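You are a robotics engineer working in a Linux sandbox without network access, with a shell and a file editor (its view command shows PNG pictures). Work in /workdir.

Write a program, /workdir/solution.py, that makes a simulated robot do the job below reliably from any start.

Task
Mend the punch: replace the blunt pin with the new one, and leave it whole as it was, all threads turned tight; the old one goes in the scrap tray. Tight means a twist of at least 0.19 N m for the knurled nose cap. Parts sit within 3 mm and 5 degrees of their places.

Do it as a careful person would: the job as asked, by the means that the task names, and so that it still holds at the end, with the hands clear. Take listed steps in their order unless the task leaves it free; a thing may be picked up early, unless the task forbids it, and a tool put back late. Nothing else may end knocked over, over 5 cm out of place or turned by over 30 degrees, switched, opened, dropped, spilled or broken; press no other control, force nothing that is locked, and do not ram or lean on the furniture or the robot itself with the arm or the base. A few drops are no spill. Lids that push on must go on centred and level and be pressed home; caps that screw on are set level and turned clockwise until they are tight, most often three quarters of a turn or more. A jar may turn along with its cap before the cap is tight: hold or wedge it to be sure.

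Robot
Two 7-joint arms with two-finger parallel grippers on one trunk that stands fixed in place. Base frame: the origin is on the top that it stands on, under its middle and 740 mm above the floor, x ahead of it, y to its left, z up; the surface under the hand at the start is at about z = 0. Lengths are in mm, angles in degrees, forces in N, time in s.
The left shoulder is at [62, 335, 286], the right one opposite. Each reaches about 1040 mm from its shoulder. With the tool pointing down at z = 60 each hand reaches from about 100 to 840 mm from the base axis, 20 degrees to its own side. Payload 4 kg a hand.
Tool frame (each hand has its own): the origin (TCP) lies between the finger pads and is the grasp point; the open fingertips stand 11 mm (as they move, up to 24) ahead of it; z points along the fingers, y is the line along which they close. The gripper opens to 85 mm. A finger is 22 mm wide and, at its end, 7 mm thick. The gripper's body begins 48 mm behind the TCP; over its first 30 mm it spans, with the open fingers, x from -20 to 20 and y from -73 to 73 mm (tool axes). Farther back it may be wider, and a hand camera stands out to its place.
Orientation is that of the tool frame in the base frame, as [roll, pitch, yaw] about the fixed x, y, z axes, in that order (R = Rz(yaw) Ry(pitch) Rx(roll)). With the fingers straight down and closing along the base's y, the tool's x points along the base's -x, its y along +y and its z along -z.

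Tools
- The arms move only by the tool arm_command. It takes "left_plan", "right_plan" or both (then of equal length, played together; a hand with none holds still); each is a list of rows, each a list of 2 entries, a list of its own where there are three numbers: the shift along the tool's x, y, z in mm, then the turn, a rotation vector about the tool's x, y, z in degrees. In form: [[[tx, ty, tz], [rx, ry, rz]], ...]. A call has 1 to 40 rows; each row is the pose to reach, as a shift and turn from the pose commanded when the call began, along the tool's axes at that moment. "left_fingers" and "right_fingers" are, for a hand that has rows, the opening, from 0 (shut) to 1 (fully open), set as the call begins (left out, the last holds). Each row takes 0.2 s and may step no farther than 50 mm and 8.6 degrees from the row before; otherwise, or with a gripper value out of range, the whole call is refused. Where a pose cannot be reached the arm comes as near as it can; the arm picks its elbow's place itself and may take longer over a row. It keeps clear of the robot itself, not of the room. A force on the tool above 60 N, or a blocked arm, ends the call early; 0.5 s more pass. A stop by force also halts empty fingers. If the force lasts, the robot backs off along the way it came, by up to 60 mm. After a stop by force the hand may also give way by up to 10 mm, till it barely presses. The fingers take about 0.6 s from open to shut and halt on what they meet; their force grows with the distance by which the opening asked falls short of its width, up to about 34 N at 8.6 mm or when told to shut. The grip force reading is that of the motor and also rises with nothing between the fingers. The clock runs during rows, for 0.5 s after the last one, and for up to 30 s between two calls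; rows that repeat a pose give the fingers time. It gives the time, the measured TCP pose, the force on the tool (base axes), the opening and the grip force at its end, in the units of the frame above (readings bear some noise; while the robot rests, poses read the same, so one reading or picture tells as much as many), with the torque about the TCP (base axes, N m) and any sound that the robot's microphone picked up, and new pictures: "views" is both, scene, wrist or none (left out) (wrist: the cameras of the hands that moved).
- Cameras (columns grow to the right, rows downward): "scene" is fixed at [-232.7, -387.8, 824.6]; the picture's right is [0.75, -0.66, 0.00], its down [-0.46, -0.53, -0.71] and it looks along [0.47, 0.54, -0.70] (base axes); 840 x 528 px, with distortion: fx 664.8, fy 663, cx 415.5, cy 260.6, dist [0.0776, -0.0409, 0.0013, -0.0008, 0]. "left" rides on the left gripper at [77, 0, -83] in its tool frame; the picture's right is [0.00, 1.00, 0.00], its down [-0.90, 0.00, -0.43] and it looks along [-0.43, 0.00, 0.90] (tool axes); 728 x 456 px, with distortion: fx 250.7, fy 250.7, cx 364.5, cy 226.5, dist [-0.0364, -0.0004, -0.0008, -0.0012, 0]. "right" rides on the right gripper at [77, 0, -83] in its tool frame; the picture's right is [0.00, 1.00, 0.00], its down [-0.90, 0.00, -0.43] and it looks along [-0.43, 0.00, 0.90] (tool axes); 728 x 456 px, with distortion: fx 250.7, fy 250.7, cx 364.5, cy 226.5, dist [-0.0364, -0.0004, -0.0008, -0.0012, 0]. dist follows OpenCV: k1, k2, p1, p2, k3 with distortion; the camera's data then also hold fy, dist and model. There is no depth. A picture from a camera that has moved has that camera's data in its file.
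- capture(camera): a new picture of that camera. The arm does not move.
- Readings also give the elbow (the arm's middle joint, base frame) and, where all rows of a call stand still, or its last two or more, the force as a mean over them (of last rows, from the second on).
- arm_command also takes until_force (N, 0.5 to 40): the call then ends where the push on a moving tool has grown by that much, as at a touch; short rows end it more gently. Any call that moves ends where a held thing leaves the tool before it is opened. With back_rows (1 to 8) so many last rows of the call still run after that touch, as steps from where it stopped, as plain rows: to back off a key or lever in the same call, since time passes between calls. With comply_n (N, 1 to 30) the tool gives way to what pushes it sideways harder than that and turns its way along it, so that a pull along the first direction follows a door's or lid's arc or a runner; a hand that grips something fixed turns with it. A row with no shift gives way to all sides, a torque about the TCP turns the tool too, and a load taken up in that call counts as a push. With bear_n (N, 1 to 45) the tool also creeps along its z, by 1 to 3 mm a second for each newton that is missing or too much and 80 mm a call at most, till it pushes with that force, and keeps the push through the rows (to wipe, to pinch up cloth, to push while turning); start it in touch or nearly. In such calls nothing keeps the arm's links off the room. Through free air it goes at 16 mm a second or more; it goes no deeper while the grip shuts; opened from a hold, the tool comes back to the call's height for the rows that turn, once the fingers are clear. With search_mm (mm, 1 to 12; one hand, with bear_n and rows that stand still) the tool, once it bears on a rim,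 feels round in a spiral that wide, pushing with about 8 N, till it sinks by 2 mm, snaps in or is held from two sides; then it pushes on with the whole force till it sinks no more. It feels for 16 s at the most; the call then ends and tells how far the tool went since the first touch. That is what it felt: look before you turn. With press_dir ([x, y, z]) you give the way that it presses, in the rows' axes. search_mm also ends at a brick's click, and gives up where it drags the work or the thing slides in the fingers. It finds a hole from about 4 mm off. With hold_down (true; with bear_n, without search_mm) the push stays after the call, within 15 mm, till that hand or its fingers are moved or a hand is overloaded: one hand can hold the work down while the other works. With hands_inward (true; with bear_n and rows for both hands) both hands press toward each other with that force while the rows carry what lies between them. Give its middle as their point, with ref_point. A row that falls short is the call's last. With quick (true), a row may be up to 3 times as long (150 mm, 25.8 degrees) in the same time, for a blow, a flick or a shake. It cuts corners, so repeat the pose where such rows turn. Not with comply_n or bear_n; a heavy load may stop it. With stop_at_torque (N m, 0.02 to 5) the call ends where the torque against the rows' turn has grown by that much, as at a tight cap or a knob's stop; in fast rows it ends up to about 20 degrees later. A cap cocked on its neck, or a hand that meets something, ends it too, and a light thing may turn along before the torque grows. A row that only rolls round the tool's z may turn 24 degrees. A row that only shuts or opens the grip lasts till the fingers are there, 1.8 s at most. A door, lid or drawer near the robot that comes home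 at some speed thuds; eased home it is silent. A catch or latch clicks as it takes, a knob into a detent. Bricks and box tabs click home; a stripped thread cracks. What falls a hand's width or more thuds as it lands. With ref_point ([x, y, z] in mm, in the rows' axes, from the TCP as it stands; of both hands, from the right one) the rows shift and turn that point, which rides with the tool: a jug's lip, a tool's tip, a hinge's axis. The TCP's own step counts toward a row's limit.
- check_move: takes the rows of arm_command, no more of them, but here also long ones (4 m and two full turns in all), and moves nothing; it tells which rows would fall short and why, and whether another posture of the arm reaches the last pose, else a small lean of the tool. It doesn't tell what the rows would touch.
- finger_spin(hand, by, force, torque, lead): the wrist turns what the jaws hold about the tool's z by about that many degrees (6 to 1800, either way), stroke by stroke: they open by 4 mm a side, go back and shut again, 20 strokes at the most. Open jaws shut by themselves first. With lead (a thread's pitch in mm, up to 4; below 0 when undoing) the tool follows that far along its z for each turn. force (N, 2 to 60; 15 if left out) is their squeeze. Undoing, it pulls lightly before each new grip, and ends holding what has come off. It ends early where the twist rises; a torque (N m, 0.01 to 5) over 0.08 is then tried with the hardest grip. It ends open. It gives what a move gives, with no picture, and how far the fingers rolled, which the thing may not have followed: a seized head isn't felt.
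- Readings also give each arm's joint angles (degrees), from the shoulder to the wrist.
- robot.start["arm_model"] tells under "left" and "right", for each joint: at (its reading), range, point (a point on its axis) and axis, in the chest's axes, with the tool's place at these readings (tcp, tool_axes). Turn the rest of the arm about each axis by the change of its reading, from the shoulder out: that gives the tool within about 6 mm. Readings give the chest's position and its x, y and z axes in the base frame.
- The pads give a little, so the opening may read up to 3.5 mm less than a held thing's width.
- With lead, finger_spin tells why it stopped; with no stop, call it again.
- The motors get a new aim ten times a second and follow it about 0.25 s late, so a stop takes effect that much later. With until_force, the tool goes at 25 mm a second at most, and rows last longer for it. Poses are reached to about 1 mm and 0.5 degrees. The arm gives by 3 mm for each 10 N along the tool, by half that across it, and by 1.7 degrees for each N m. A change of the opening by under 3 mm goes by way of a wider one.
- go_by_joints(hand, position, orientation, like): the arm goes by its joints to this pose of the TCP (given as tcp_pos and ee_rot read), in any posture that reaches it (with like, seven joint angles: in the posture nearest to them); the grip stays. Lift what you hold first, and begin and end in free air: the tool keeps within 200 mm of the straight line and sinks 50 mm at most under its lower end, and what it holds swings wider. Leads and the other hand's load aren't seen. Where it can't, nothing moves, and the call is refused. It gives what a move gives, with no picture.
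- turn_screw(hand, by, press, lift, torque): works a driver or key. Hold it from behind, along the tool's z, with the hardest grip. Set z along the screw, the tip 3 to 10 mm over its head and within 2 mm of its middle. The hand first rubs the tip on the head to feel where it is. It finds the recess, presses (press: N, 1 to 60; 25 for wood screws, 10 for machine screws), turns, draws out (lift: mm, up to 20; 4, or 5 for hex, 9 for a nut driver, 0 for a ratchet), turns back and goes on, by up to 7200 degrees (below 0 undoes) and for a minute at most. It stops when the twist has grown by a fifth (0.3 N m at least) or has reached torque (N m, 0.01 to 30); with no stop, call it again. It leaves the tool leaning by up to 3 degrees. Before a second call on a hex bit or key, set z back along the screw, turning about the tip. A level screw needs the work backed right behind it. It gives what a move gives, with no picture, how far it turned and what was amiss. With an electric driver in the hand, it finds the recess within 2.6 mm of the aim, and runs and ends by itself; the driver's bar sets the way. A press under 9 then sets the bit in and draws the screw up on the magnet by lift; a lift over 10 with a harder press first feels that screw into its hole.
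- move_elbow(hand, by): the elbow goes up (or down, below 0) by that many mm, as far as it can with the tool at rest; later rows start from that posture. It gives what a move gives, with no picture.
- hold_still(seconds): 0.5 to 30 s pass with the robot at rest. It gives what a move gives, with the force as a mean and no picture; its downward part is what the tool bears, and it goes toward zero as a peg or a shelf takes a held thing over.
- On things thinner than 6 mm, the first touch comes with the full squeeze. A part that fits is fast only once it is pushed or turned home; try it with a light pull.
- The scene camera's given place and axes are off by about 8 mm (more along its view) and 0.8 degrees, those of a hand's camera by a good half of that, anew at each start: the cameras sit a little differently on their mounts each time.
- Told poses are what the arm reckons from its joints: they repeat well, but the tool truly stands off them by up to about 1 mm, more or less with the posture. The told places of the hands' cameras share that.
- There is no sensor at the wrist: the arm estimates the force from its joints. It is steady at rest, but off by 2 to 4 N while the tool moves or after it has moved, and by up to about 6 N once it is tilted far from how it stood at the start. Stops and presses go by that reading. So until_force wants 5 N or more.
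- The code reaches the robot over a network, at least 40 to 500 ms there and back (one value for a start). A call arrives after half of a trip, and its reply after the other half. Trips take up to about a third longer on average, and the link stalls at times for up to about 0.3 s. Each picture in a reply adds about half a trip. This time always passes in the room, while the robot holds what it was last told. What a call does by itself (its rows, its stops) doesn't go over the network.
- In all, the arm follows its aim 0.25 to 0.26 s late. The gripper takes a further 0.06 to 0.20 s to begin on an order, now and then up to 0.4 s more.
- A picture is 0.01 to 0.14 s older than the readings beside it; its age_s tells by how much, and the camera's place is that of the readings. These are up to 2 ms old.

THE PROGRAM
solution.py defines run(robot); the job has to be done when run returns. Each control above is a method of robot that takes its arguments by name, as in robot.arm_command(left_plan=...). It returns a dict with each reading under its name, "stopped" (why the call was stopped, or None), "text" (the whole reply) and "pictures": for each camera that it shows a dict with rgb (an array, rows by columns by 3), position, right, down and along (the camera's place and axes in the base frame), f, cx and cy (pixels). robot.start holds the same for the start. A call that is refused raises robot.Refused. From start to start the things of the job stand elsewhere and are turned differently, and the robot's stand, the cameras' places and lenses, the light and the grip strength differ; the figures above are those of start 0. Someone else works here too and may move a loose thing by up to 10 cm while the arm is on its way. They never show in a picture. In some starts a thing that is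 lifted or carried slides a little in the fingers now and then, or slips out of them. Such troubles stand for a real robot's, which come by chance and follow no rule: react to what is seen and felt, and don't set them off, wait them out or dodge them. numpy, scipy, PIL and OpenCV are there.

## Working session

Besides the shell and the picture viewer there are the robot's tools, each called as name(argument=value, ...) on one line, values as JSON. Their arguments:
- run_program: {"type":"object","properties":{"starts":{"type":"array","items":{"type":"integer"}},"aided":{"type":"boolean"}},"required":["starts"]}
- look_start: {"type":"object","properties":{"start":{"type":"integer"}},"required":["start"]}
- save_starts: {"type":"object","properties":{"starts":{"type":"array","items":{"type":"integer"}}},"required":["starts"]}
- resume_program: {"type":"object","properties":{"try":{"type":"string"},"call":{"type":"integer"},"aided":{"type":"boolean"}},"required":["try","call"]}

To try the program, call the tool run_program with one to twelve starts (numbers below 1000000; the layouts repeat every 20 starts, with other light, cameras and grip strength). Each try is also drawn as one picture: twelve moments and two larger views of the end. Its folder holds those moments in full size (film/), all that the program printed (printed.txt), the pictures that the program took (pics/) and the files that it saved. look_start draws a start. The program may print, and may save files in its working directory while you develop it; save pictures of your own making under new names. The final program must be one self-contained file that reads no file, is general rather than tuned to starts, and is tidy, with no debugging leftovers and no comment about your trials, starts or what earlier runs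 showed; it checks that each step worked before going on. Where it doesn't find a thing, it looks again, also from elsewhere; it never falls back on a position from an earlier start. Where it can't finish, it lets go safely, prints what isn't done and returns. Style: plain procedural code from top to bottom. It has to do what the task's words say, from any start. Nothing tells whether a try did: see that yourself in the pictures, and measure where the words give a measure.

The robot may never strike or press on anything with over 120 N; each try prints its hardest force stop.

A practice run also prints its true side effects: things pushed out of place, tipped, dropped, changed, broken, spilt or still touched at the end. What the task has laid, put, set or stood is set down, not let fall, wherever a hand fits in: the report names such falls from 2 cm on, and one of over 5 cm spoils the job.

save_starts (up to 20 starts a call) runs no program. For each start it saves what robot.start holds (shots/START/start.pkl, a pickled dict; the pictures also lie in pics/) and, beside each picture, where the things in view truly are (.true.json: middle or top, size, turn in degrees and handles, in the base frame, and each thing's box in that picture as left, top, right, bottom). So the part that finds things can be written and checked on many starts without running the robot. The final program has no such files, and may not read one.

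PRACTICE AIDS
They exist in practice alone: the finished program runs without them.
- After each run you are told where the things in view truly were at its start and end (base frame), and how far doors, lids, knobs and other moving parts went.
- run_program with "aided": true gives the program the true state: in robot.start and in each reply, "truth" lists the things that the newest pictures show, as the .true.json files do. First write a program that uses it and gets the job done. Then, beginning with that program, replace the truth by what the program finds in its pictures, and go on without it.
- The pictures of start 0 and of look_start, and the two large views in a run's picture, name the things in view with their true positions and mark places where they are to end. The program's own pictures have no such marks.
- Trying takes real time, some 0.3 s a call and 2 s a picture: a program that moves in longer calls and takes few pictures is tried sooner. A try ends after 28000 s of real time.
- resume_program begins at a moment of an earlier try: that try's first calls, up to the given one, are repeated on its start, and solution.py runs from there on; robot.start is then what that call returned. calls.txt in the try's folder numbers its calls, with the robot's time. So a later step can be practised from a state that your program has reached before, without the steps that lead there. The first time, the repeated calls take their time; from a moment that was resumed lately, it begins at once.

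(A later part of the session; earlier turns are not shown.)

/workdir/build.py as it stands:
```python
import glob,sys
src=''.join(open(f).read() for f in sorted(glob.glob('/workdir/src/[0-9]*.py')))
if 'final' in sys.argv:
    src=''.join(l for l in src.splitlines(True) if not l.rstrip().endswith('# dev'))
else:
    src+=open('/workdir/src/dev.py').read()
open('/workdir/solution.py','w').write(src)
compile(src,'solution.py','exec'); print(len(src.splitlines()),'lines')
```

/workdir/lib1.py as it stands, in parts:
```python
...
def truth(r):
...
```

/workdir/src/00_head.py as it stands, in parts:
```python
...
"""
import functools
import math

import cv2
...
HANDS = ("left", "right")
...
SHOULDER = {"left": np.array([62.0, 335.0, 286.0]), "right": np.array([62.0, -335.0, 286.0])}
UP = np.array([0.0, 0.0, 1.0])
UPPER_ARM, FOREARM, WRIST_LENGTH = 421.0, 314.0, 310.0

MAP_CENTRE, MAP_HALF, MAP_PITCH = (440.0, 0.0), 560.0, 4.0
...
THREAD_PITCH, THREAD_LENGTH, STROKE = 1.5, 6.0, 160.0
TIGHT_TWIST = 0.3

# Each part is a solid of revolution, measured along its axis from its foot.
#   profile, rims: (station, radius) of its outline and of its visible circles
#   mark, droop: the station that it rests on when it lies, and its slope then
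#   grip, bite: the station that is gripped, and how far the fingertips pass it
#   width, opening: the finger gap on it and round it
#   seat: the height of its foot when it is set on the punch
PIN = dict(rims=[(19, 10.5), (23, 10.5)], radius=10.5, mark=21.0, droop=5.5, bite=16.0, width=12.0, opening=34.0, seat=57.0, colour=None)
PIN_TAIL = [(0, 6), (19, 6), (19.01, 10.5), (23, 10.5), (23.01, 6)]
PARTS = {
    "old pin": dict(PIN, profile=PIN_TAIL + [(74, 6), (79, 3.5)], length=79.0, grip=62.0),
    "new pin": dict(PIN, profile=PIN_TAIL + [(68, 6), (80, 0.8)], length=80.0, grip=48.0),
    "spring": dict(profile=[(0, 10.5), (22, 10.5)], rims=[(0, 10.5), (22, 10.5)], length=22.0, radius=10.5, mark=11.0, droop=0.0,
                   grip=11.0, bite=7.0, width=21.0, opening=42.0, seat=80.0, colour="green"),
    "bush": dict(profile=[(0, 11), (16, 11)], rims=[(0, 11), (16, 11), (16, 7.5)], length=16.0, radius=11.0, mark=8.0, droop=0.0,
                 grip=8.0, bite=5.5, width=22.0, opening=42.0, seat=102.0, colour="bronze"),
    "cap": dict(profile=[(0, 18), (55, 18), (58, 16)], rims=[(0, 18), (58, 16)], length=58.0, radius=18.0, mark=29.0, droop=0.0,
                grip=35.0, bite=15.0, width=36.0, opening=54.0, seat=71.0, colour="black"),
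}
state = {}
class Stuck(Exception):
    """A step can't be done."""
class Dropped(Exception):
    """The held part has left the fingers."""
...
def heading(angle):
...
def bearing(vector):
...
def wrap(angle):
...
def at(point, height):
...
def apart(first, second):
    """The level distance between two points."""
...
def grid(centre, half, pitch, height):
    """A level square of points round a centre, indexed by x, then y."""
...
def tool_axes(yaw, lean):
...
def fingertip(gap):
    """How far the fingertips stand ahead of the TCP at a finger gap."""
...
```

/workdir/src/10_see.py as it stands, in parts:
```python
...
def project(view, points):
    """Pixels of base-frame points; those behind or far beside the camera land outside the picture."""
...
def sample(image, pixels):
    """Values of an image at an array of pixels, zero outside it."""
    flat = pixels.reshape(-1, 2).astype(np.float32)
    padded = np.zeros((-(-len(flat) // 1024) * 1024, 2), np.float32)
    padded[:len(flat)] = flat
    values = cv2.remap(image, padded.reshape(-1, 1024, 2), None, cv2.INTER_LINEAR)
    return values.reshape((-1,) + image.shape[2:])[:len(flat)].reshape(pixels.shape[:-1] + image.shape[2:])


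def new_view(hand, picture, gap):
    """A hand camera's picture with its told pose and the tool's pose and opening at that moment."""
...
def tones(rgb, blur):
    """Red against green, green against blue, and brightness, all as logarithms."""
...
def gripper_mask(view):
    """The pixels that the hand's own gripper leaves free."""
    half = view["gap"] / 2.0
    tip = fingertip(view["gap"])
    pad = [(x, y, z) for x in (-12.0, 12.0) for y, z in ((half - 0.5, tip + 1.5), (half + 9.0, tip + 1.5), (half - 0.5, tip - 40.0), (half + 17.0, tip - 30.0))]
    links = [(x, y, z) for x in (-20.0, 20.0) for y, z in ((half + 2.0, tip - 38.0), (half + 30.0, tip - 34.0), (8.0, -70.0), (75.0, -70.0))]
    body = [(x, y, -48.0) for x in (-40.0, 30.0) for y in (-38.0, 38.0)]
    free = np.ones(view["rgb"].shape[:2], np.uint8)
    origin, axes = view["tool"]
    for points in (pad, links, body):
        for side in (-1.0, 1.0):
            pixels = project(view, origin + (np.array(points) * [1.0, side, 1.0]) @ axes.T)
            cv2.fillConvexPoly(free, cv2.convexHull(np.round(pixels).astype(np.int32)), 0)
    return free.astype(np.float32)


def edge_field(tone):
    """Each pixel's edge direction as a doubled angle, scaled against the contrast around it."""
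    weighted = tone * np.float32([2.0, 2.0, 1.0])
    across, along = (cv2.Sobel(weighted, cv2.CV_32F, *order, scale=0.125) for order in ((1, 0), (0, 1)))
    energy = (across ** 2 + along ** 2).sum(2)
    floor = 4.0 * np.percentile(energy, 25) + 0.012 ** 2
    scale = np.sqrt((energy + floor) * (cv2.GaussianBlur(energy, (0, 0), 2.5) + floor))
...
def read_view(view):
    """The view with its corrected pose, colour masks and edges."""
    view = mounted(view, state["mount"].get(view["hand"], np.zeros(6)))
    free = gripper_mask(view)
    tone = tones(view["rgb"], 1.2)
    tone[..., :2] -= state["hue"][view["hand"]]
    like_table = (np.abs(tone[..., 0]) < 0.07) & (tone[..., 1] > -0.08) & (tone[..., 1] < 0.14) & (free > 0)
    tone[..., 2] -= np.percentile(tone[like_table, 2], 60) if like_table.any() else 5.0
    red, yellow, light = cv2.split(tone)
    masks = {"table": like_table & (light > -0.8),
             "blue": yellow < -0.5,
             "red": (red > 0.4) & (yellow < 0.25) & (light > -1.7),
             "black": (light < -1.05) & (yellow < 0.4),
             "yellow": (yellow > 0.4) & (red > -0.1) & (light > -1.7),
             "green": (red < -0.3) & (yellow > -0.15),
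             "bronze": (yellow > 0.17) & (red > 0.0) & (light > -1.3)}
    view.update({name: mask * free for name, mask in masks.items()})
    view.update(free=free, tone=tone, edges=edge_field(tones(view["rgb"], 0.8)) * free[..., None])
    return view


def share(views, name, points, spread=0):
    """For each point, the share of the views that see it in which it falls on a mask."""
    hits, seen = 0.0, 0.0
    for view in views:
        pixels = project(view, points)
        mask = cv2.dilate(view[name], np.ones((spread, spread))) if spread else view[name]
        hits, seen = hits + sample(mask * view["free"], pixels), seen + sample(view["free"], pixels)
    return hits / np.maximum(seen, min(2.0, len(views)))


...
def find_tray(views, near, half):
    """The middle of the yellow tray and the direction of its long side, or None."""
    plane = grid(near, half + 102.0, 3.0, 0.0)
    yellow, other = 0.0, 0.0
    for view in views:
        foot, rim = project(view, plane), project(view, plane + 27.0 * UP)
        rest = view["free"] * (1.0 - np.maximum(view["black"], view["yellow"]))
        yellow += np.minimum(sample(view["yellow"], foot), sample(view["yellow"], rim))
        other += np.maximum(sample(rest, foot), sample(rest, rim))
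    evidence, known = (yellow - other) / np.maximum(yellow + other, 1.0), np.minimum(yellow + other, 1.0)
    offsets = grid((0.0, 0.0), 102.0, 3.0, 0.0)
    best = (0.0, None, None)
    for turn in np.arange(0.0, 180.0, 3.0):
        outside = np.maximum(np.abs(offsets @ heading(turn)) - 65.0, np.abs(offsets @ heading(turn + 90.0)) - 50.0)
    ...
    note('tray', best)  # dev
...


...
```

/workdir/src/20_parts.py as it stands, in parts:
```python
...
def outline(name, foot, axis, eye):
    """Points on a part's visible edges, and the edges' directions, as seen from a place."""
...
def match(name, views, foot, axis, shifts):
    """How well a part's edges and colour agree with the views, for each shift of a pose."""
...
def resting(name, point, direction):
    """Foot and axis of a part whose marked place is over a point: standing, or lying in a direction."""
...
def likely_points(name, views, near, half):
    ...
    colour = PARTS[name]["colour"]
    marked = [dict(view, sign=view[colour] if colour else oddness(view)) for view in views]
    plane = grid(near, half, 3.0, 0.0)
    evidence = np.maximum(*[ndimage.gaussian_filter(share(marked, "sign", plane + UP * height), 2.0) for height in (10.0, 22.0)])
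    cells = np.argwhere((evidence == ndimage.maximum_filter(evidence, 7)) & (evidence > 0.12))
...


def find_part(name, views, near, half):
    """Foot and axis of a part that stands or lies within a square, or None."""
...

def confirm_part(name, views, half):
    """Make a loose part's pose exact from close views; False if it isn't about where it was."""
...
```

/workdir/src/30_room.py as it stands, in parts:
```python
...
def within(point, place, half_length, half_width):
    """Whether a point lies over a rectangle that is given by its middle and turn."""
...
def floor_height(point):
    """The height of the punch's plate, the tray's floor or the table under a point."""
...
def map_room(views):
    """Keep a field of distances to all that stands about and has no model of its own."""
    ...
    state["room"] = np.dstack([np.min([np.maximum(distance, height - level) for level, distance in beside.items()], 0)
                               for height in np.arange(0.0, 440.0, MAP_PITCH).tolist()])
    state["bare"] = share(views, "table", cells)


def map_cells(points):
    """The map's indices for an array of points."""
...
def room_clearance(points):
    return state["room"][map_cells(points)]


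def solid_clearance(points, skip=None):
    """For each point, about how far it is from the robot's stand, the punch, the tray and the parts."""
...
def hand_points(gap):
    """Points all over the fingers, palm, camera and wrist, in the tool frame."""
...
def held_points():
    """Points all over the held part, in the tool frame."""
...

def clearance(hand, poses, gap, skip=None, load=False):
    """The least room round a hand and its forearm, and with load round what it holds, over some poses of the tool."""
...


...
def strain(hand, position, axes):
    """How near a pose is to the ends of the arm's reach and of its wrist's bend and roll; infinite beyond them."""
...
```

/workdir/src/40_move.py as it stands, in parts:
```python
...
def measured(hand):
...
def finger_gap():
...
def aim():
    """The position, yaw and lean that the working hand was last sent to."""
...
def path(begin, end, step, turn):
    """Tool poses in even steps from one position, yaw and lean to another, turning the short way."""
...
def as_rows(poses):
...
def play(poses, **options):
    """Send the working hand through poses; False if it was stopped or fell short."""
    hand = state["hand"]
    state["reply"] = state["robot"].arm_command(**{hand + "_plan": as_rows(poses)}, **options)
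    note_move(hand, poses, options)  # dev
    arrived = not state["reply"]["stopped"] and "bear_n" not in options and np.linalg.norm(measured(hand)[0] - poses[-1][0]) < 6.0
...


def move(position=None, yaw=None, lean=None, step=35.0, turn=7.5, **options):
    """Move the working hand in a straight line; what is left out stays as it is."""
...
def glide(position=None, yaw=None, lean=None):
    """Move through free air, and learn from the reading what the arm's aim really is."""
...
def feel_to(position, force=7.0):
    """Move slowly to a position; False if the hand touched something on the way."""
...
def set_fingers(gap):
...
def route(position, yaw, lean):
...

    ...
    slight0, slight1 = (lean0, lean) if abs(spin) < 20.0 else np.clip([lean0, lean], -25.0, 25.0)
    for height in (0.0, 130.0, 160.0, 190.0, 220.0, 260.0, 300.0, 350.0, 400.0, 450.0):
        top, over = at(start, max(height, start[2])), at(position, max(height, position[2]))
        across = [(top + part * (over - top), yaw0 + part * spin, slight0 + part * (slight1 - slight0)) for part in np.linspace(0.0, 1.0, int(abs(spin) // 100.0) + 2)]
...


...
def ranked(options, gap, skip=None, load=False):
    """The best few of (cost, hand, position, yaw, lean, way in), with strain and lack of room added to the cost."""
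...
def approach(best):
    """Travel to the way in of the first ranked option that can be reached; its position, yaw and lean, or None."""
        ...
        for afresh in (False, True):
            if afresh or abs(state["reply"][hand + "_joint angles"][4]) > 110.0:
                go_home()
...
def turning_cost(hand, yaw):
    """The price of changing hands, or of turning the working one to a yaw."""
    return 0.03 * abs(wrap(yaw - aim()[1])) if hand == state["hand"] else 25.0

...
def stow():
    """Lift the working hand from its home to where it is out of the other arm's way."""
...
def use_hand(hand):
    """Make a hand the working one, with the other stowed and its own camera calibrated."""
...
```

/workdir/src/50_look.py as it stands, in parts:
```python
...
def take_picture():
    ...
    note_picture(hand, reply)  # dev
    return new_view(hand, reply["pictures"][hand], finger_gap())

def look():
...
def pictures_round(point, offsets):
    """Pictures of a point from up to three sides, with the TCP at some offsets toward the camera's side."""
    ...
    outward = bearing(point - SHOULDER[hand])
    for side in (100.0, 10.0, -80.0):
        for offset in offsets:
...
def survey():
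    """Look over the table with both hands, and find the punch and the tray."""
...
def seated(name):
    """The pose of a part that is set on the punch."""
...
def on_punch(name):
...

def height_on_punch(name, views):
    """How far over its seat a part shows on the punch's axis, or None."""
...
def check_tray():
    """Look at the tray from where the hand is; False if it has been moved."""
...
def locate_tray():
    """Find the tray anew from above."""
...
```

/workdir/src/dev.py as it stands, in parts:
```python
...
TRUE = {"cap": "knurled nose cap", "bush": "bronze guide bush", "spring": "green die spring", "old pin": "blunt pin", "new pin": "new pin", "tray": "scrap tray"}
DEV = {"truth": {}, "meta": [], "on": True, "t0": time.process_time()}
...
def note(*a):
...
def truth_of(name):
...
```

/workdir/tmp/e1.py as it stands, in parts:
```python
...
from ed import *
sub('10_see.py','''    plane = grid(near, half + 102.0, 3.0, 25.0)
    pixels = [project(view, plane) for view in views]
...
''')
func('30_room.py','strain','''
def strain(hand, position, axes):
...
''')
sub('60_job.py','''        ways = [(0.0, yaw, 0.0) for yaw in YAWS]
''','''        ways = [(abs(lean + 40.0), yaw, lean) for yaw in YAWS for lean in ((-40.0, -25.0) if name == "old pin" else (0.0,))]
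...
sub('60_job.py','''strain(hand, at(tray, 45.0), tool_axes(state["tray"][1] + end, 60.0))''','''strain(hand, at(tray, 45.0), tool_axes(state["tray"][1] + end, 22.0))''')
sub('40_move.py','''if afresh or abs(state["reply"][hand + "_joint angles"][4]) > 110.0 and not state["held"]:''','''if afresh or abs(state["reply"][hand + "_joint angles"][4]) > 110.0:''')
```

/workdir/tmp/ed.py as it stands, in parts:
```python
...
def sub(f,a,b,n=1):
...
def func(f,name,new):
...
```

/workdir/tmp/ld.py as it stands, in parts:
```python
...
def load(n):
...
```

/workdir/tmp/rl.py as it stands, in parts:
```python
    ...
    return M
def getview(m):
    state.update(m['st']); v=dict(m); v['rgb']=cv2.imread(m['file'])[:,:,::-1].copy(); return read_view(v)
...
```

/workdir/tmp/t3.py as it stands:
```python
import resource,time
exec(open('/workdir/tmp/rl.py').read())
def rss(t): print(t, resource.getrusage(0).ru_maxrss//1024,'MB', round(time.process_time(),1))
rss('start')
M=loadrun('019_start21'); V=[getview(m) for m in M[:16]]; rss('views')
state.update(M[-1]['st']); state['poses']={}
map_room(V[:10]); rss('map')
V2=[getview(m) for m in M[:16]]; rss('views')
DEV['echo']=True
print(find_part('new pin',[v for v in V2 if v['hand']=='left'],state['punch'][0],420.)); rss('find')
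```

```bash
cd /workdir && cp -r src src_v1 && cat > tmp/e2.py <<'EOF'
import sys; sys.path.insert(0,'/workdir/tmp')
from ed import *
# ---- memory: byte masks
sub('10_see.py','''    """Values of an image at an array of pixels, zero outside it."""''','''    """Values of an image at an array of pixels, zero outside it; a mask of bytes gives 0 to 1."""''')
sub('10_see.py','''    return values.reshape((-1,) + image.shape[2:])[:len(flat)].reshape(pixels.shape[:-1] + image.shape[2:])
''','''    values = values.reshape((-1,) + image.shape[2:])[:len(flat)].reshape(pixels.shape[:-1] + image.shape[2:])
    return values / np.float32(255.0) if image.dtype == np.uint8 else values
''')
sub('10_see.py','''    free = np.ones(view["rgb"].shape[:2], np.uint8)''','''    free = np.full(view["rgb"].shape[:2], 255, np.uint8)''')
sub('10_see.py','''    return free.astype(np.float32)
''','''    return free


def oddness(tone):
    """How much each pixel differs from the ground around it, from 0 to 255."""
    scale = np.float32([150.0, 150.0, 50.0])
    ground = (cv2.medianBlur(np.clip(128.0 + tone * scale, 0, 255).astype(np.uint8), 31) - np.float32(128.0)) / scale
    return np.minimum(255.0 * np.linalg.norm((tone - ground) / np.float32([0.15, 0.15, 0.5]), axis=2), 255.0).astype(np.uint8)
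''')
func('20_parts.py','oddness','')
sub('20_parts.py','''    marked = [dict(view, sign=view[colour] if colour else oddness(view)) for view in views]
''','')
sub('20_parts.py','share(marked, "sign",','share(views, colour or "odd",')
sub('10_see.py','''    view.update(free=free, tone=tone, edges=edge_field(tones(view["rgb"], 0.8)) * free[..., None])''',
'''    view.update(free=free, odd=oddness(tone) & free, edges=edge_field(tones(view["rgb"], 0.8)) * (free > 0)[..., None])''')
sub('10_see.py','''sample(mask * view["free"], pixels)''','''sample(mask & view["free"], pixels)''')
sub('10_see.py','''rest = view["free"] * (1.0 - np.maximum(view["black"], view["yellow"]))''','''rest = view["free"] & ~view["black"] & ~view["yellow"]''')
sub('30_room.py','''                               for height in np.arange(0.0, 440.0, MAP_PITCH).tolist()])''','''                               for height in np.arange(0.0, 440.0, MAP_PITCH).tolist()]).astype(np.float16)''')
sub('30_room.py','''    return state["room"][map_cells(points)]''','''    return state["room"][map_cells(points)].astype(float)''')
# ---- constants
sub('00_head.py','''TIGHT_TWIST = 0.3
''','''TIGHT_TWIST = 0.3
SAFE_HEIGHT = 92.0
YAWS = np.arange(-180.0, 180.0, 15.0)
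LEANS = (0.0, -15.0, 15.0, -25.0, 25.0, -35.0, 35.0, 45.0, 55.0)
''')
sub('00_head.py','width=12.0, opening=34.0','width=12.0, opening=28.0')
sub('00_head.py','width=21.0, opening=42.0','width=21.0, opening=37.0')
sub('00_head.py','width=22.0, opening=42.0','width=22.0, opening=38.0')
sub('00_head.py','width=36.0, opening=54.0','width=36.0, opening=52.0')
sub('00_head.py','length=79.0, grip=62.0','length=79.0, grips=(62.0, 46.0, 36.0)')
sub('00_head.py','length=80.0, grip=48.0','length=80.0, grips=(48.0, 37.0, 58.0)')
sub('00_head.py','grip=11.0,','grips=(11.0,),')
sub('00_head.py','grip=8.0,','grips=(8.0,),')
sub('00_head.py','grip=35.0,','grips=(35.0, 22.0, 45.0),')
sub('00_head.py','#   grip, bite: the station that is gripped, and how far the fingertips pass it','#   grips, bite: the stations where it may be gripped, the best first, and how far the fingertips pass them')
# ---- moving
func('40_move.py','roll','''
def roll(angle, pace=22.0, height=None, gap=None, **options):
    """Set the fingers, then turn the hand about its own axis, anticlockwise seen from above, and end at a height; False if it was stopped."""
    position, axes = state["aim"][state["hand"]]
    count = math.ceil(abs(angle) / pace)
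    poses = [(position, axes @ Rotation.from_euler("z", -angle * row / count, degrees=True).as_matrix()) for row in range(1, count + 1)]
    if height is not None:
        poses.append((at(position, height), poses[-1][1]))
    if gap is not None:
        poses, options[state["hand"] + "_fingers"] = [(position, axes)] * 3 + poses, gap / 85.0
    return play(poses, **options)
''')
sub('40_move.py','''    for height in (0.0, 130.0, 160.0, 190.0, 220.0, 260.0, 300.0, 350.0, 400.0, 450.0):
''','''    lowest = min(hang(tool_axes(yaw, each), finger_gap()) for each in (lean0, slight0, slight1, lean))
    for height in SAFE_HEIGHT - lowest + np.array([0.0, 30.0, 60.0, 100.0, 140.0, 190.0, 240.0, 300.0]):
''')
sub('30_room.py','''def clearance(hand, poses''','''def hang(axes, gap):
    """The height of the lowest point of the hand and what it holds, over the TCP."""
    local = np.concatenate([hand_points(round(gap)), held_points()]) if state["held"] else hand_points(round(gap))
    return (local @ axes[2]).min()


def in_sight(name, eye):
    """Whether nothing stands between a place and the middle of a part."""
    foot, axis = state["poses"][name]
    return solid_clearance(np.linspace(foot + axis * PARTS[name]["length"] / 2.0, eye, 30), name).min() > 0.0


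def clearance(hand, poses''')
sub('40_move.py','''if hand == state["hand"] else 25.0''','''if hand == state["hand"] else 25.0 if hand == state["main"] else 60.0''')
sub('40_move.py','''if afresh or abs(state''','''if afresh or abs(state''')
sub('50_look.py','''    for side in (100.0, 10.0, -80.0):''','''    for side in (100.0, 0.0, -100.0):''')
func('50_look.py','search','''
def loose_parts():
    return [name for name in state["poses"] if not on_punch(name) and not in_tray(name)]


def missing(name, view):
    """Whether a picture shows that a loose part has gone from its place."""
    foot, axis = state["poses"][name]
    middle = foot + axis * PARTS[name]["length"] / 2.0
    shown = sample(view["free"], project(view, outline(name, foot, axis, view["position"])[0])).mean() > 0.9
    if not shown or apart(middle, view["position"]) > 260.0 or not in_sight(name, view["position"]):
        return False
    score = match(name, [view], foot, axis, grid((0.0, 0.0), 5.0, 0.8, 0.0).reshape(-1, 3)).max()
    note('  still', name, score, truth_of(name))  # dev
    return score < 0.3


def all_in_place(view):
    """Check the loose parts against a picture and search for those that have gone; False if any had."""
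    gone = [name for name in loose_parts() if missing(name, view)]
    for name in gone:
        search(name, state["poses"][name][0])
    return not gone


def search(name, near):
    """Find a part that isn't where it was: round a point first, then farther and farther off."""
    state["poses"].pop(name, None)
    if not state["held"]:
        set_fingers(85.0)
    punch = state["punch"][0]
    spots = [near, punch] + [punch + 220.0 * heading(angle) for angle in (90.0, -90.0, 0.0, 45.0, -45.0, 180.0)]
    for spot in spots:
        views = [read_view(picture) for picture in pictures_round(spot, (20.0,))]
        if not views:
            continue
        if dev_search(name, views, spot): return  # dev
        if DEV.get("oracle"): continue  # dev
        rise = height_on_punch(name, views) if apart(spot, punch) < 90.0 else None
        pose = find_part(name, views, spot, 240.0) if rise is None else (seated(name)[0] + rise * UP, UP)
        if pose:
            state["poses"][name] = pose
            return
    raise Stuck("the %s isn't in sight" % name)
''')
sub('50_look.py','''def height_on_punch(''','''def in_tray(name):
    """Whether both ends of a part are inside the scrap tray and low down."""
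    foot, axis = state["poses"][name]
    return all(within(end, state["tray"], 66.0, 51.0) and end[2] < 27.0 for end in (foot, foot + axis * PARTS[name]["length"]))


def height_on_punch(''')
func('20_parts.py','confirm_part','''
def turned(pose, name, spin):
    """A part's pose turned about the upright through its middle."""
    foot, axis = pose
    swung = Rotation.from_euler("z", spin, degrees=True).apply(axis)
    return foot + (axis - swung) * PARTS[name]["length"] / 2.0, swung


def confirm_part(name, view, half):
    """Make a loose part's place exact from a close view; False if it isn't about where it was."""
    pose = state["poses"][name]
    for reach, pitch, swing in ((half, half / 8.0, 3.0), (1.5, 0.3, 1.0)):
        shifts = grid((0.0, 0.0), reach, pitch, 0.0).reshape(-1, 3)
        poses = [pose] if abs(pose[1][2]) > 0.9 else [turned(pose, name, swing * step) for step in range(-3, 4)]
        scores = np.array([match(name, [view], *each, shifts) for each in poses])
        way, shift = np.unravel_index(scores.argmax(), scores.shape)
        pose = poses[way][0] + shifts[shift], poses[way][1]
    note('confirm', name, scores.max(), pose[0] + pose[1] * PARTS[name]["length"] / 2, pose[1], 'shift', pose[0] - state["poses"][name][0], truth_of(name))  # dev
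    if scores.max() > 0.36:
        state["poses"][name] = pose
    return scores.max() > 0.36
''')
EOF
python tmp/e2.py
cat > src/60_job.py <<'EOF'
# ---------------------------------------------------------------- taking parts

def grasp_position(name, station, yaw, lean):
    """Where the TCP must be for the pads to close on a station of a part as it rests, clear of the ground."""
    part, (foot, axis), axes = PARTS[name], state["poses"][name], tool_axes(yaw, lean)
    point = foot + station * axis
    headroom = (point[2] - floor_height(point) - 1.5 - 11.0 * abs(axes[2, 0])) / -axes[2, 2]
    return point - (fingertip(part["width"]) - min(part["bite"], headroom)) * axes[:, 2]


def upright_lean(name, axis):
    """The lean that stands a part upright whose axis is given in the tool frame; the spring and the bush have no top."""
    lean = math.degrees(math.atan2(axis[0], -axis[2]))
    return wrap(2.0 * (lean - 20.0)) / 2.0 + 20.0 if name in ("spring", "bush") else lean


def level_lean(name, axis):
    """The lean that lays a part level whose axis is given in the tool frame."""
    return wrap(2.0 * (upright_lean(name, axis) + 70.0)) / 2.0 + 20.0


def lean_price(lean):
    """The price of having to set a part down at a lean."""
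    return 0.7 * abs(lean) if -47.0 <= lean <= 68.0 else 200.0


def stack_top():
    """The height of the punch with what is on it."""
    return max([76.0] + [state["poses"][name][0][2] + PARTS[name]["length"] for name in state["poses"] if on_punch(name)])


def way_in(position, axes, direction, gap, top=0.0):
    """The shift along a direction that takes the hand from a pose to above all loose parts, and above a given top."""
    return direction * max(0.0, max(SAFE_HEIGHT, top + 16.0) - position[2] - hang(axes, gap)) / direction[2]


def grasp_options(name):
    """Ways to take a part: from any side if it stands, across it if it lies."""
    part, (foot, axis) = PARTS[name], state["poses"][name]
    yaws = YAWS if abs(axis[2]) > 0.9 else [bearing(axis), bearing(-axis)]
    leans = LEANS if not on_punch(name) else (-40.0, -25.0) if name == "old pin" else (0.0,)
    stations = part["grips"][:1] if on_punch(name) else part["grips"][1:] if name == "old pin" else part["grips"]
    options = []
    for yaw, lean, station in itertools.product(yaws, leans, stations):
        axes, position = tool_axes(yaw, lean), grasp_position(name, station, yaw, lean)
        upright, level = upright_lean(name, axes.T @ axis), level_lean(name, axes.T @ axis)
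        cost = lean_price(level * 0.7) if name == "old pin" else min(lean_price(upright), 150.0 + lean_price(level))
        cost += 0.3 * abs(lean) + 8.0 * stations.index(station)
        if not on_punch(name) and not in_sight(name, position + axes @ CAMERA):
            cost += 40.0
        way = way_in(position, axes, -axes[:, 2], part["opening"], stack_top() if on_punch(name) else 0.0)
        for hand in [state["main"]] if on_punch(name) else HANDS:
            target = state["tray"][0] if name == "old pin" else state["punch"][0]
            onward = min(300.0, strain(hand, at(target, 120.0), tool_axes(bearing(target - SHOULDER[hand]), 0.0)))
            options.append((cost + onward + turning_cost(hand, yaw), hand, position, yaw, lean, way))
    return options


def follow(name, half, position, yaw):
    """Look at a loose part again and carry a grasp along with its exact pose; None if it isn't about where it was."""
    view, (foot, axis) = look(), state["poses"][name]
    if in_sight(name, view["position"]) and not confirm_part(name, view, half):
        search(name, foot)
        return None
    if half > 5.0 and not all_in_place(view):
        return None
    spin = wrap(bearing(state["poses"][name][1]) - bearing(axis))
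    return state["poses"][name][0] + Rotation.from_euler("z", spin, degrees=True).apply(position - foot), yaw + spin


def grip(name):
    """Shut the fingers on a part and note how it sits in them; False if they met something else."""
    position, axes = measured(state["hand"])
    set_fingers(0.0)
    if abs(finger_gap() - PARTS[name]["width"]) > 3.5:
        return False
    foot, axis = state["poses"].pop(name)
    foot, axis = axes.T @ (foot - position) * [1.0, 0.0, 1.0], axes.T @ axis * [1.0, 0.0, 1.0]
    axis /= np.linalg.norm(axis)
    if (tool_axes(0.0, upright_lean(name, axis)) @ axis)[2] < 0.0:
        foot, axis = foot + PARTS[name]["length"] * axis, -axis
    state["held"] = name, foot, axis
    return True


def held_pose():
    """The held part's foot and axis in the base frame."""
    position, axes = measured(state["hand"])
    return position + axes @ state["held"][1], axes @ state["held"][2]


def draw_off():
    """Draw the held part straight up off the punch."""
    if not move(aim()[0] + (stack_top() + 18.0 - held_pose()[0][2]) * UP, step=4.0, until_force=25):
        raise Stuck("the %s doesn't come off the punch" % state["held"][0])


def back_off():
    """Draw the hand back along its own axis to above the loose parts."""
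    position, axes = state["aim"][state["hand"]]
    way = way_in(position, axes, -axes[:, 2], finger_gap())
    move(position - max(45.0, np.linalg.norm(way)) * axes[:, 2], step=20.0)


def pick(name):
    """Take a part from the punch or the table; False if it wasn't as expected, in which case it has been found anew."""
    part, loose = PARTS[name], not on_punch(name)
    chosen = approach(ranked(grasp_options(name), part["opening"], name))
    if not chosen:
        raise Stuck("the %s can't be reached" % name)
    position, yaw, lean = chosen
    set_fingers(part["opening"])
    if loose:
        grasp = follow(name, 12.0, position, yaw)
        if not grasp:
            return False
        position, yaw = grasp
    way = tool_axes(yaw, lean)[:, 2]
    glide(position + way * ((aim()[0] - position) @ way), yaw, lean)
    if feel_to(position):
        view = look() if loose else None
        if loose and in_sight(name, view["position"]):
            confirm_part(name, view, 4.0)
        if grip(name):
            if loose:
                move(aim()[0] + 8.0 * UP, step=4.0)
                back_off()
            else:
                draw_off()
            return True
    set_fingers(part["opening"])
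    back_off()
    search(name, state["poses"][name][0])
    return False


# ---------------------------------------------------------------- putting parts down

def let_go():
    """Open the fingers, note where the part was left, and draw back."""
    name = state["held"][0]
    state["poses"][name], state["held"] = held_pose(), None
    set_fingers(PARTS[name]["opening"])
    back_off()


def setting(point, yaw, lean):
    """The TCP's position and way in with which the held part comes down on the ground with its middle over a point."""
    (name, foot, axis), axes = state["held"], tool_axes(yaw, lean)
    middle = axes @ (foot + axis * PARTS[name]["length"] / 2.0)
    position = at(point - middle, floor_height(point) - hang(axes, PARTS[name]["width"]))
    return position, yaw, lean, way_in(position, axes, UP, PARTS[name]["width"])


def set_down(position):
    """Lower the held part to a position until it is borne, and let go; False if it met something higher up."""
    feel_to(position + 12.0 * UP)
    move(position - 8.0 * UP, step=2.0, until_force=6)
    if aim()[0][2] > position[2] + 14.0:
        return False
    let_go()
    return True


def parking_spots():
    """Bare spots of the table with their prices: near the punch, but well away from the robot and all other things."""
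    punch, others = state["punch"][0], [state["poses"][name][0] for name in loose_parts()]
    spots = grid(punch, 300.0, 20.0, 0.0).reshape(-1, 3)
    bare = ndimage.minimum_filter(ndimage.uniform_filter(state["bare"], 3), 13)[map_cells(spots)[:2]] > 0.5
    rooms = np.minimum(solid_clearance(spots + 5.0 * UP), room_clearance(spots + 5.0 * UP))
    for spot, room in zip(spots[bare & (rooms > 45.0)], rooms[bare & (rooms > 45.0)]):
        crowding = sum(max(0.0, 120.0 - apart(spot, other)) for other in others) + max(0.0, 170.0 - apart(spot, state["tray"][0]))
        yield 0.15 * apart(spot, punch) + 0.5 * (crowding + max(0.0, 80.0 - room) + max(0.0, 190.0 - spot[0])), spot


def set_aside():
    """Put the held part on a bare spot of the table: upright if the hand can lean so, or else on its side."""
    hand, (name, _, axis) = state["hand"], state["held"]
    lean = upright_lean(name, axis)
    if lean_price(lean) > 100.0:
        lean = level_lean(name, axis)
    for _ in range(4):
        spots = sorted(parking_spots(), key=lambda entry: entry[0])[:60]
        chosen = approach(ranked([(price + turning_cost(hand, yaw), hand, *setting(spot, yaw, lean)) for price, spot in spots for yaw in YAWS[::3]], PARTS[name]["opening"]))
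        if not chosen:
            break
        if not all_in_place(look()):
            continue
        if set_down(chosen[0]):
            foot, axis = state["poses"][name]
            state["poses"][name] = resting(name, foot + PARTS[name]["mark"] * axis, None if axis[2] > 0.9 else bearing(axis))
            if not confirm_part(name, look(), 8.0):
                search(name, foot)
            return
        state["bare"][map_cells(grid(held_pose()[0], 8.0, 4.0, 0.0).reshape(-1, 3))[:2]] = -10.0
    raise Stuck("there is no room to set the %s down" % name)


def scrap():
    """Lay the held pin in the tray, as flat as the tray's rim lets the hand come."""
    hand, (name, _, axis) = state["hand"], state["held"]
    level = level_lean(name, axis)
    for _ in range(4):
        middle, turn = state["tray"]
        options = [(20.0 * abs(math.sin(math.radians(swing))) + 0.5 * abs(level + tilt) + 0.1 * abs(tilt), hand, *setting(middle, turn + swing, level + tilt))
                   for swing in YAWS for tilt in (-28.0, -15.0, 0.0, 15.0, 28.0)]
        chosen = approach(ranked(options, PARTS[name]["opening"], load=True))
        if not chosen:
            return set_aside()
        if check_tray() and set_down(chosen[0]):
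            return search(name, middle)
        locate_tray()
    raise Stuck("the scrap tray doesn't stay in place")


def fit():
    """Set the held part on the punch, feeling for its seat; set it aside if it is held the wrong way for that."""
    hand, (name, foot, axis) = state["hand"], state["held"]
    lean, seat, top = upright_lean(name, axis), seated(name)[0], stack_top()
    options = [(turning_cost(hand, yaw), hand, seat + 6.0 * UP - tool_axes(yaw, lean) @ foot, yaw, lean, (max(top + 12.0, SAFE_HEIGHT) - seat[2]) * UP) for yaw in YAWS]
    stack = {other: state["poses"].pop(other) for other in list(state["poses"]) if on_punch(other)}
    best = ranked(options, PARTS[name]["opening"]) if lean_price(lean) < 100.0 else []
    state["poses"].update(stack)
    chosen = approach(best)
    if not chosen:
        return set_aside()
    look()  # dev
    position = chosen[0] - 6.0 * UP
    glide(at(position, aim()[0][2]))
    move(position - 6.0 * UP, step=3.0, until_force=7)
    if aim()[0][2] > position[2] + 9.0:
        down = state["aim"][hand][1].T @ -UP
        play([state["aim"][hand]] * 3, bear_n=6, search_mm=5, press_dir=down.tolist())
    note('fit', name, aim()[0] - position)  # dev
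    if aim()[0][2] > position[2] + 14.0:
        draw_off()
        return set_aside()
    let_go()
    rise = height_on_punch(name, [look()])
    if rise is None:
        return search(name, seat)
    state["poses"][name] = seat + (rise if rise > 5.0 else 0.0) * UP, UP


# ---------------------------------------------------------------- the cap's thread

def cap_height():
    """The TCP's height for turning the cap where it now is on its thread."""
    return grasp_position("cap", PARTS["cap"]["grips"][0], 0.0, 0.0)[2]


def run_cap(angle):
    """Note that the cap has been turned anticlockwise along its thread."""
    seat = PARTS["cap"]["seat"]
    height = np.clip(state["poses"]["cap"][0][2] + THREAD_PITCH * angle / 360.0, seat - THREAD_LENGTH, seat)
    state["poses"]["cap"] = at(state["punch"][0], height), UP


def reach_cap(side):
    """Bring the main hand's open fingers round the cap, rolled to one end of a stroke."""
    hand = state["main"]
    use_hand(hand)
    outward, position = bearing(state["punch"][0] - SHOULDER[hand]), at(state["punch"][0], cap_height())
    options = [(abs(shift), hand, position, outward + shift + side * STROKE / 2.0, 0.0, (180.0 - position[2]) * UP) for shift in (0.0, 30.0, -30.0)]
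    if not approach(ranked(options, PARTS["cap"]["opening"], "cap")):
        raise Stuck("the cap can't be reached")
    set_fingers(PARTS["cap"]["opening"])
    glide(at(position, 165.0))
    if not feel_to(position):
        raise Stuck("something is in the way of the cap")


def turn_cap(angle, pace, shift, **options):
    """Grip the cap, turn it and then pull or press a little; False if the turn was stopped."""
    yaw = aim()[1]
    free = roll(angle, pace, aim()[0][2] + shift, 0.0, **options)
    if abs(finger_gap() - PARTS["cap"]["width"]) > 3.5:
        raise Stuck("the fingers don't meet the cap")
    run_cap(wrap(aim()[1] - yaw))
    return free


def roll_back(yaw):
    """Let go of the cap and roll back to the beginning of a stroke."""
    roll(wrap(yaw - aim()[1]) + 0.01, height=cap_height(), gap=PARTS["cap"]["opening"])
    if apart(measured(state["hand"])[0], state["punch"][0]) > 1.2:
        glide(at(state["punch"][0], cap_height()), yaw, 0.0)


def unscrew_cap():
    """Turn the cap off stroke by stroke, until a light pull lifts it, and draw it off."""
    reach_cap(-1.0)
    yaw = aim()[1]
    for stroke in range(22):
        before = measured(state["hand"])[0][2]
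        turn_cap(STROKE, 12.0 if stroke == 0 else 22.0, 5.0 if stroke >= 7 else 0.0)
        if measured(state["hand"])[0][2] - before > 3.4:
            state["poses"]["cap"] = state["poses"]["cap"][0] + 4.0 * UP, UP
            if grip("cap"):
                draw_off()
                return True
        roll_back(yaw)
    raise Stuck("the cap doesn't come loose")


def twist():
    """The torque with which the cap resists being turned clockwise, as read."""
    return state["reply"][state["hand"] + "_wrist_torque"][2]


def tighten():
    """Turn the cap on in small steps; True if it bore a twist that shows it tight."""
    set_fingers(0.0)
    rest = twist()
    for _ in range(10):
        roll(-2.0)
        if twist() - rest > TIGHT_TWIST + 0.1:
            break
    loaded = twist()
    set_fingers(PARTS["cap"]["opening"])
    note('tight', rest, loaded, twist())  # dev
    return loaded - twist() > TIGHT_TWIST


def screw_cap_on():
    """Run the cap down, slowly toward the end of its thread, tighten it, and see that it is down."""
    reach_cap(1.0)
    yaw, bottom = aim()[1], PARTS["cap"]["seat"] - THREAD_LENGTH
    for stroke in range(20):
        to_go = state["poses"]["cap"][0][2] - bottom
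        free = turn_cap(-STROKE, 22.0 if to_go > 1.0 else 6.0, -1.0, stop_at_torque=0.3)
        note('turned', stroke, free, to_go, twist())  # dev
        roll_back(yaw)
        if (not free or to_go < 0.1) and tighten():
            back_off()
            rise = height_on_punch("cap", [look()])
            if stroke < 6 and (rise is None or rise > -3.5):
                raise Stuck("the cap has jammed high on its thread")
            return
    raise Stuck("the cap doesn't come tight")


# ---------------------------------------------------------------- the job

def choose_hand():
    """The hand that reaches both the punch and the tray most easily."""
    punch, (tray, turn) = state["punch"][0], state["tray"]

    def price(hand):
        laying = min(strain(hand, at(tray, 45.0), tool_axes(turn + end, 22.0)) for end in (0.0, 180.0))
        return strain(hand, at(punch, 105.0), tool_axes(bearing(punch - SHOULDER[hand]), 0.0)) + laying + 0.1 * apart(punch, SHOULDER[hand])

    return min(HANDS, key=price)


def prepare():
    """Find everything, choose the hand that does the work, and stow the other."""
    views = survey()
    state["main"] = choose_hand()
    state["hand"] = next(hand for hand in HANDS if hand != state["main"])
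    stow()
    state["hand"] = state["main"]
    state["poses"] = {name: seated(name) for name in ("old pin", "cap")}
    map_room(views)
    use_hand(state["main"])
    views = [read_view(picture) for picture in state["pictures"]]
    own = [view for view in views if view["hand"] == state["main"]]
    state["tray"] = find_tray(own, state["tray"][0], 60.0) or state["tray"]
    state["poses"] = {name: seated(name) for name in ("old pin", "spring", "bush")}
    state["poses"]["cap"] = seated("cap")[0] - THREAD_LENGTH * UP, UP
    if dev_search("new pin", own, state["punch"][0]): return map_room(views)  # dev
    pin = find_part("new pin", own, state["punch"][0], 420.0)
    if pin:
        state["poses"]["new pin"] = pin
    else:
        search("new pin", state["punch"][0])
    map_room(views)


def off_punch(name):
    return not on_punch(name)


def on_seat(name):
    return on_punch(name) and state["poses"][name][0][2] < PARTS[name]["seat"] + 5.0


def transfer(name, put, done):
    """Take a part and put it down until it is seen to be where it belongs; after a drop, find it and go on."""
    for _ in range(10):
        if done(name):
            return
        try:
            threaded = name == "cap" and on_punch(name) and state["poses"][name][0][2] < PARTS[name]["seat"] - 4.0
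            if unscrew_cap() if threaded else pick(name):
                put()
        except Dropped:
            near, state["held"] = held_pose()[0], None
            note('DROPPED', name, near)  # dev
            search(name, at(near, 0.0))
    if not done(name):
        raise Stuck("the %s doesn't get where it belongs" % name)


def give_up():
    """Set down what is held and raise the hand."""
    try:
        if state["held"]:
            set_aside()
    except (Stuck, Dropped, state["robot"].Refused):
        pass
    if state["held"]:
        state["held"] = None
        feel_to(at(aim()[0], 25.0))
    set_fingers(60.0)
    move(at(aim()[0], max(aim()[0][2], 300.0)))


def run(robot):
    state.clear()
    state.update(robot=robot, reply=robot.start, hand="left", held=None, pictures=[], poses={}, hue={}, mount={})
    state.update({"aim": {hand: measured(hand) for hand in HANDS}, "punch by": {}})
    steps = [("find the punch, the tray and the new pin", prepare)]
    steps += [("take the %s off" % name, functools.partial(transfer, name, set_aside, off_punch)) for name in ("cap", "bush", "spring")]
    steps += [("scrap the old pin", functools.partial(transfer, "old pin", scrap, in_tray))]
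    steps += [("fit the %s" % name, functools.partial(transfer, name, fit, on_seat)) for name in ("new pin", "spring", "bush", "cap")]
    steps += [("tighten the cap", screw_cap_on)]
    steps = dev_steps(steps)  # dev
    for number, (label, step) in enumerate(steps):
        note('=====', label)  # dev
        try:
            step()
        except (Stuck, robot.Refused) as trouble:
            note('STUCK', trouble)  # dev
            if DEV.get("go on"): give_up(); continue  # dev
            print("Stopped: %s. Not done: %s." % (trouble, "; ".join(label for label, _ in steps[number:])))
            return give_up()
    glide(at(aim()[0], 260.0))
    print("The punch is mended and the old pin is in the scrap tray.")


EOF
python - <<'EOF'
import sys; sys.path.insert(0,'/workdir/tmp')
from ed import *
sub('00_head.py','import functools\n','import functools\nimport itertools\n')
sub('00_head.py','UPPER_ARM, FOREARM','CAMERA = np.array([77.0, 0.0, -83.0])\nUPPER_ARM, FOREARM')
sub('40_move.py','''    hand = state["hand"]
    state["reply"] = state["robot"].arm_command(''','''    hand = state["hand"]
    dev_drop(poses, options)  # dev
    state["reply"] = state["robot"].arm_command(''')
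EOF
cat >> src/dev.py <<'EOF'

import random, json, os
DEV.update(json.load(open('/workdir/tmp/dev.json')) if os.path.exists('/workdir/tmp/dev.json') else {})
DEV.update(rng=random.Random(), carry=None, drops={}, seen={})

def dev_steps(steps):
    if DEV.get("skip tighten"): steps = steps[:-1]
    return steps

def dev_drop(poses, options):
    """Let the held part fall at a random distance along its carry."""
    if not state["held"]:
        DEV["carry"] = None
        return
    name = state["held"][0]
    if DEV["carry"] is None:
        chance = DEV.get("drop", 0) if DEV["drops"].get(name, 0) < DEV.get("drops each", 2) else 0
        DEV["carry"] = DEV["rng"].uniform(25, 330) if DEV["rng"].random() < chance else 1e9
    if 'bear_n' in options: return
    hand = state["hand"]; at_ = state["aim"][hand][0]
    for i, (p, _) in enumerate(poses):
        DEV["carry"] -= np.linalg.norm(p - at_); at_ = p
        if DEV["carry"] < 0:
            DEV["drops"][name] = DEV["drops"].get(name, 0) + 1
            if i > 1:
                state["reply"] = state["robot"].arm_command(**{hand + "_plan": as_rows(poses[:i - 1])}, **options)
                state["aim"][hand] = measured(hand) if state["reply"]["stopped"] else poses[i - 2]
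                if state["reply"]["stopped"]: DEV["carry"] = 1e9; return
            rest = poses[max(i - 1, 0):][:4]
            state["reply"] = state["robot"].arm_command(**{hand + "_plan": as_rows(rest), hand + "_fingers": (PARTS[name]["width"] + 5) / 85})
            state["aim"][hand] = measured(hand)
            note('INJECTED drop', name, held_pose()[0])
            raise Dropped()

def true_pose(name, t, views):
    c = np.array(t["centre"], float); L = PARTS[name]["length"]; tilt = math.radians(t["tilt"])
    if t["tilt"] < 8 or t["tilt"] > 172:
        ax = UP if t["tilt"] < 8 or name in ("spring", "bush") else -UP
        return c - ax * L / 2, ax
    best = None
    shifts = grid((0, 0), 2, 1, 0).reshape(-1, 3)
    for side in (90, -90):
        for d in np.arange(-24, 25, 3) if abs(t["tilt"] - 90) > 3 else [0]:
            ax = heading(t["yaw"] + side + d) * math.sin(tilt) + UP * math.cos(tilt)
            s = match(name, views, c - ax * L / 2, ax, shifts).max()
            if best is None or s > best[0]: best = s, c - ax * L / 2, ax
    note('true pose', name, best)
    return best[1:]

def dev_search(name, views, spot):
    """Record a search, and with the oracle answer it from the truth."""
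    idx = [v["idx"] for v in views]
    t = next((DEV["meta"][i]["truth"][TRUE[name]] for i in idx[::-1] if TRUE[name] in DEV["meta"][i]["truth"]), None)
    note('SEARCH', name, spot, idx, t and (t["centre"], t["tilt"], t["yaw"]))
    DEV.setdefault("searches", []).append(dict(name=name, spot=spot, idx=idx, truth=t, poses=dict(state["poses"]), punch=state["punch"], tray=state["tray"], held=state["held"]))
    pickle.dump(DEV["searches"], open('searches.pkl', 'wb'))
    np.savez_compressed('room.npz', room=state["room"], bare=state["bare"]) if len(DEV["searches"]) <= 2 else None
    if DEV.get("oracle") and t:
        state["poses"][name] = true_pose(name, t, views)
        if on_punch(name) and state["poses"][name][1][2] > 0.9: state["poses"][name] = at(state["punch"][0], state["poses"][name][0][2]), UP
        return True
    return False
EOF
python - <<'EOF'
import sys; sys.path.insert(0,'/workdir/tmp')
from ed import *
sub('50_look.py','''    return new_view(hand, reply["pictures"][hand], finger_gap())''','''    return dict(new_view(hand, reply["pictures"][hand], finger_gap()), idx=len(DEV["meta"]) - 1)  # dev
    return new_view(hand, reply["pictures"][hand], finger_gap())''')
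sub('60_job.py','''

def follow(name, half, position, yaw):
    """Look at a loose part again and carry a grasp along with its exact pose; None if it isn't about where it was."""
    view, (foot, axis) = look(), state["poses"][name]
    if in_sight(name, view["position"]) and not confirm_part(name, view, half):
        search(name, foot)
        return None
    if half > 5.0 and not all_in_place(view):''','''

def follow(name, position, yaw):
    """Look at a loose part again and carry a grasp along with its exact pose; None if it or another has been moved."""
    view, (foot, axis) = look(), state["poses"][name]
    if in_sight(name, view["position"]) and not confirm_part(name, view, 12.0):
        search(name, foot)
        return None
    if not all_in_place(view):''')
sub('60_job.py','follow(name, 12.0, position, yaw)','follow(name, position, yaw)')
EOF
echo '{"oracle": true, "drop": 0.75, "drops each": 2, "skip tighten": true, "go on": true}' > tmp/dev.json; python build.py; sed -i 's/^def getview(m):/def getview(m):/' tmp/rl.py; python tmp/t3.py
```

```text
1474 lines
start 98 MB 0.7
views 242 MB 2.3
map 284 MB 2.6
views 365 MB 4.1
find new pin 40 ((0.37 [185.2 -89.9 0.00] None) (0.36 [128.0 -203.8 0.00] 1.00) (0.28 [408.0 139.9 0.00] 271.0))
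None
find 365 MB 15.0
```

```bash
cd /workdir && sed -i 's/\[:2\]\] = -10.0/[:2]] = 0.0/' src/60_job.py && python build.py && cat > tmp/ev.sh <<'EOF'
#!/bin/bash
# short event view of a run's log
grep -v '  mv\|  pic\|  still\|  elbow\|approach\|route\|turned\| tray (\|true pose' /workdir/runs/$1/log.txt | sed 's/ yaw -\?[0-9.]*$//; s/^\([0-9]*\)\/[0-9]*/\1/' | cut -c1-${2:-150}
EOF
chmod +x tmp/ev.sh
```

```text
1474 lines
```

run_program(starts=[21,26,33], aided=true)

```text
start 21: the program ran to its end; ended at 593 s after 339 calls; force stops 0; side effects: none; picture: runs/020_start21/film.png
truly, at the start (base frame, mm): new pin middle [188.0, -89.0, 40.0], turned -91.0 degrees; knurled nose cap middle [153.0, -20.0, 94.0], turned -90.0 degrees; blunt pin middle [153.0, -20.0, 97.0], turned -90.0 degrees; scrap tray top [178.0, -260.0, 4.0], turned -90.0 degrees; marking punch leaflet middle [494.0, -79.0, 133.0], turned -92.0 degrees; scrap tray middle [178.0, -260.0, 14.0], turned -90.0 degrees
truly, at the end (base frame, mm): new pin middle [153.0, -20.0, 97.0], turned -91.0 degrees; green die spring middle [152.0, -20.0, 91.0], turned -61.0 degrees; bronze guide bush middle [153.0, -20.0, 110.0], turned -51.0 degrees; knurled nose cap middle [153.0, -20.0, 100.0], turned 68.0 degrees; blunt pin middle [171.0, -260.0, 13.0], turned 14.0 degrees; scrap tray top [178.0, -260.0, 4.0], turned -90.0 degrees; scrap tray middle [178.0, -260.0, 14.0], turned -90.0 degrees; marking punch leaflet middle [494.0, -79.0, 133.0], turned -92.0 degrees
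The punch is mended and the old pin is in the scrap tray.

start 26: the program ran to its end; ended at 579 s after 392 calls; force stops 0; side effects: none; picture: runs/020_start26/film.png
truly, at the start (base frame, mm): new pin middle [155.0, 12.0, 40.0], turned -156.0 degrees; knurled nose cap middle [203.0, 80.0, 94.0], turned -90.0 degrees; blunt pin middle [203.0, 80.0, 97.0], turned -90.0 degrees; scrap tray top [228.0, -160.0, 4.0], turned -90.0 degrees; marking punch leaflet middle [557.0, -52.0, 133.0], turned -70.0 degrees; scrap tray middle [228.0, -160.0, 14.0], turned -90.0 degrees
truly, at the end (base frame, mm): new pin middle [203.0, 80.0, 97.0], turned -156.0 degrees; knurled nose cap middle [203.0, 80.0, 100.0], turned 90.0 degrees; blunt pin middle [230.0, -156.0, 13.0], turned 9.0 degrees; scrap tray top [228.0, -160.0, 4.0], turned -90.0 degrees; scrap tray middle [228.0, -160.0, 14.0], turned -90.0 degrees; marking punch leaflet middle [557.0, -52.0, 133.0], turned -70.0 degrees
The punch is mended and the old pin is in the scrap tray.

start 33: the program crashed; ended at 944 s after 556 calls; force stops 0; side effects: mp guide on the floor; picture: runs/020_start33/film.png
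truly, at the start (base frame, mm): new pin middle [215.0, 133.0, 40.0], turned 166.0 degrees; knurled nose cap middle [203.0, 30.0, 94.0], turned -90.0 degrees; blunt pin middle [203.0, 30.0, 97.0], turned -90.0 degrees; scrap tray top [228.0, -210.0, 4.0], turned -90.0 degrees; marking punch leaflet middle [506.0, -81.0, 133.0], turned -84.0 degrees; scrap tray middle [228.0, -210.0, 14.0], turned -90.0 degrees
truly, at the end (base frame, mm): new pin middle [203.0, 30.0, 97.0], turned -79.0 degrees; green die spring middle [204.0, 31.0, 91.0], turned 137.0 degrees; knurled nose cap middle [322.0, -15.0, 19.0], turned -2.0 degrees; blunt pin middle [231.0, -217.0, 13.0], turned 1.0 degrees; scrap tray top [228.0, -210.0, 4.0], turned -90.0 degrees; marking punch leaflet middle [506.0, -81.0, 133.0], turned -84.0 degrees; scrap tray middle [228.0, -210.0, 14.0], turned -90.0 degrees
Traceback (most recent call last):
  File "solution.py", line 1367, in run
    step()
    ~~~~^^
  File "solution.py", line 1330, in transfer
    if unscrew_cap() if threaded else pick(name):
                                      ~~~~^^^^^^
  File "solution.py", line 1043, in pick
    chosen = approach(ranked(grasp_options(name), part["opening"], name))
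                             ~~~~~~~~~~~~~^^^^^^
  File "solution.py", line 974, in grasp_options
    part, (foot, axis) = PARTS[name], state["poses"][name]
                                      ~~~~~~~~~~~~~~^^^^^^
KeyError: 'bush'
```

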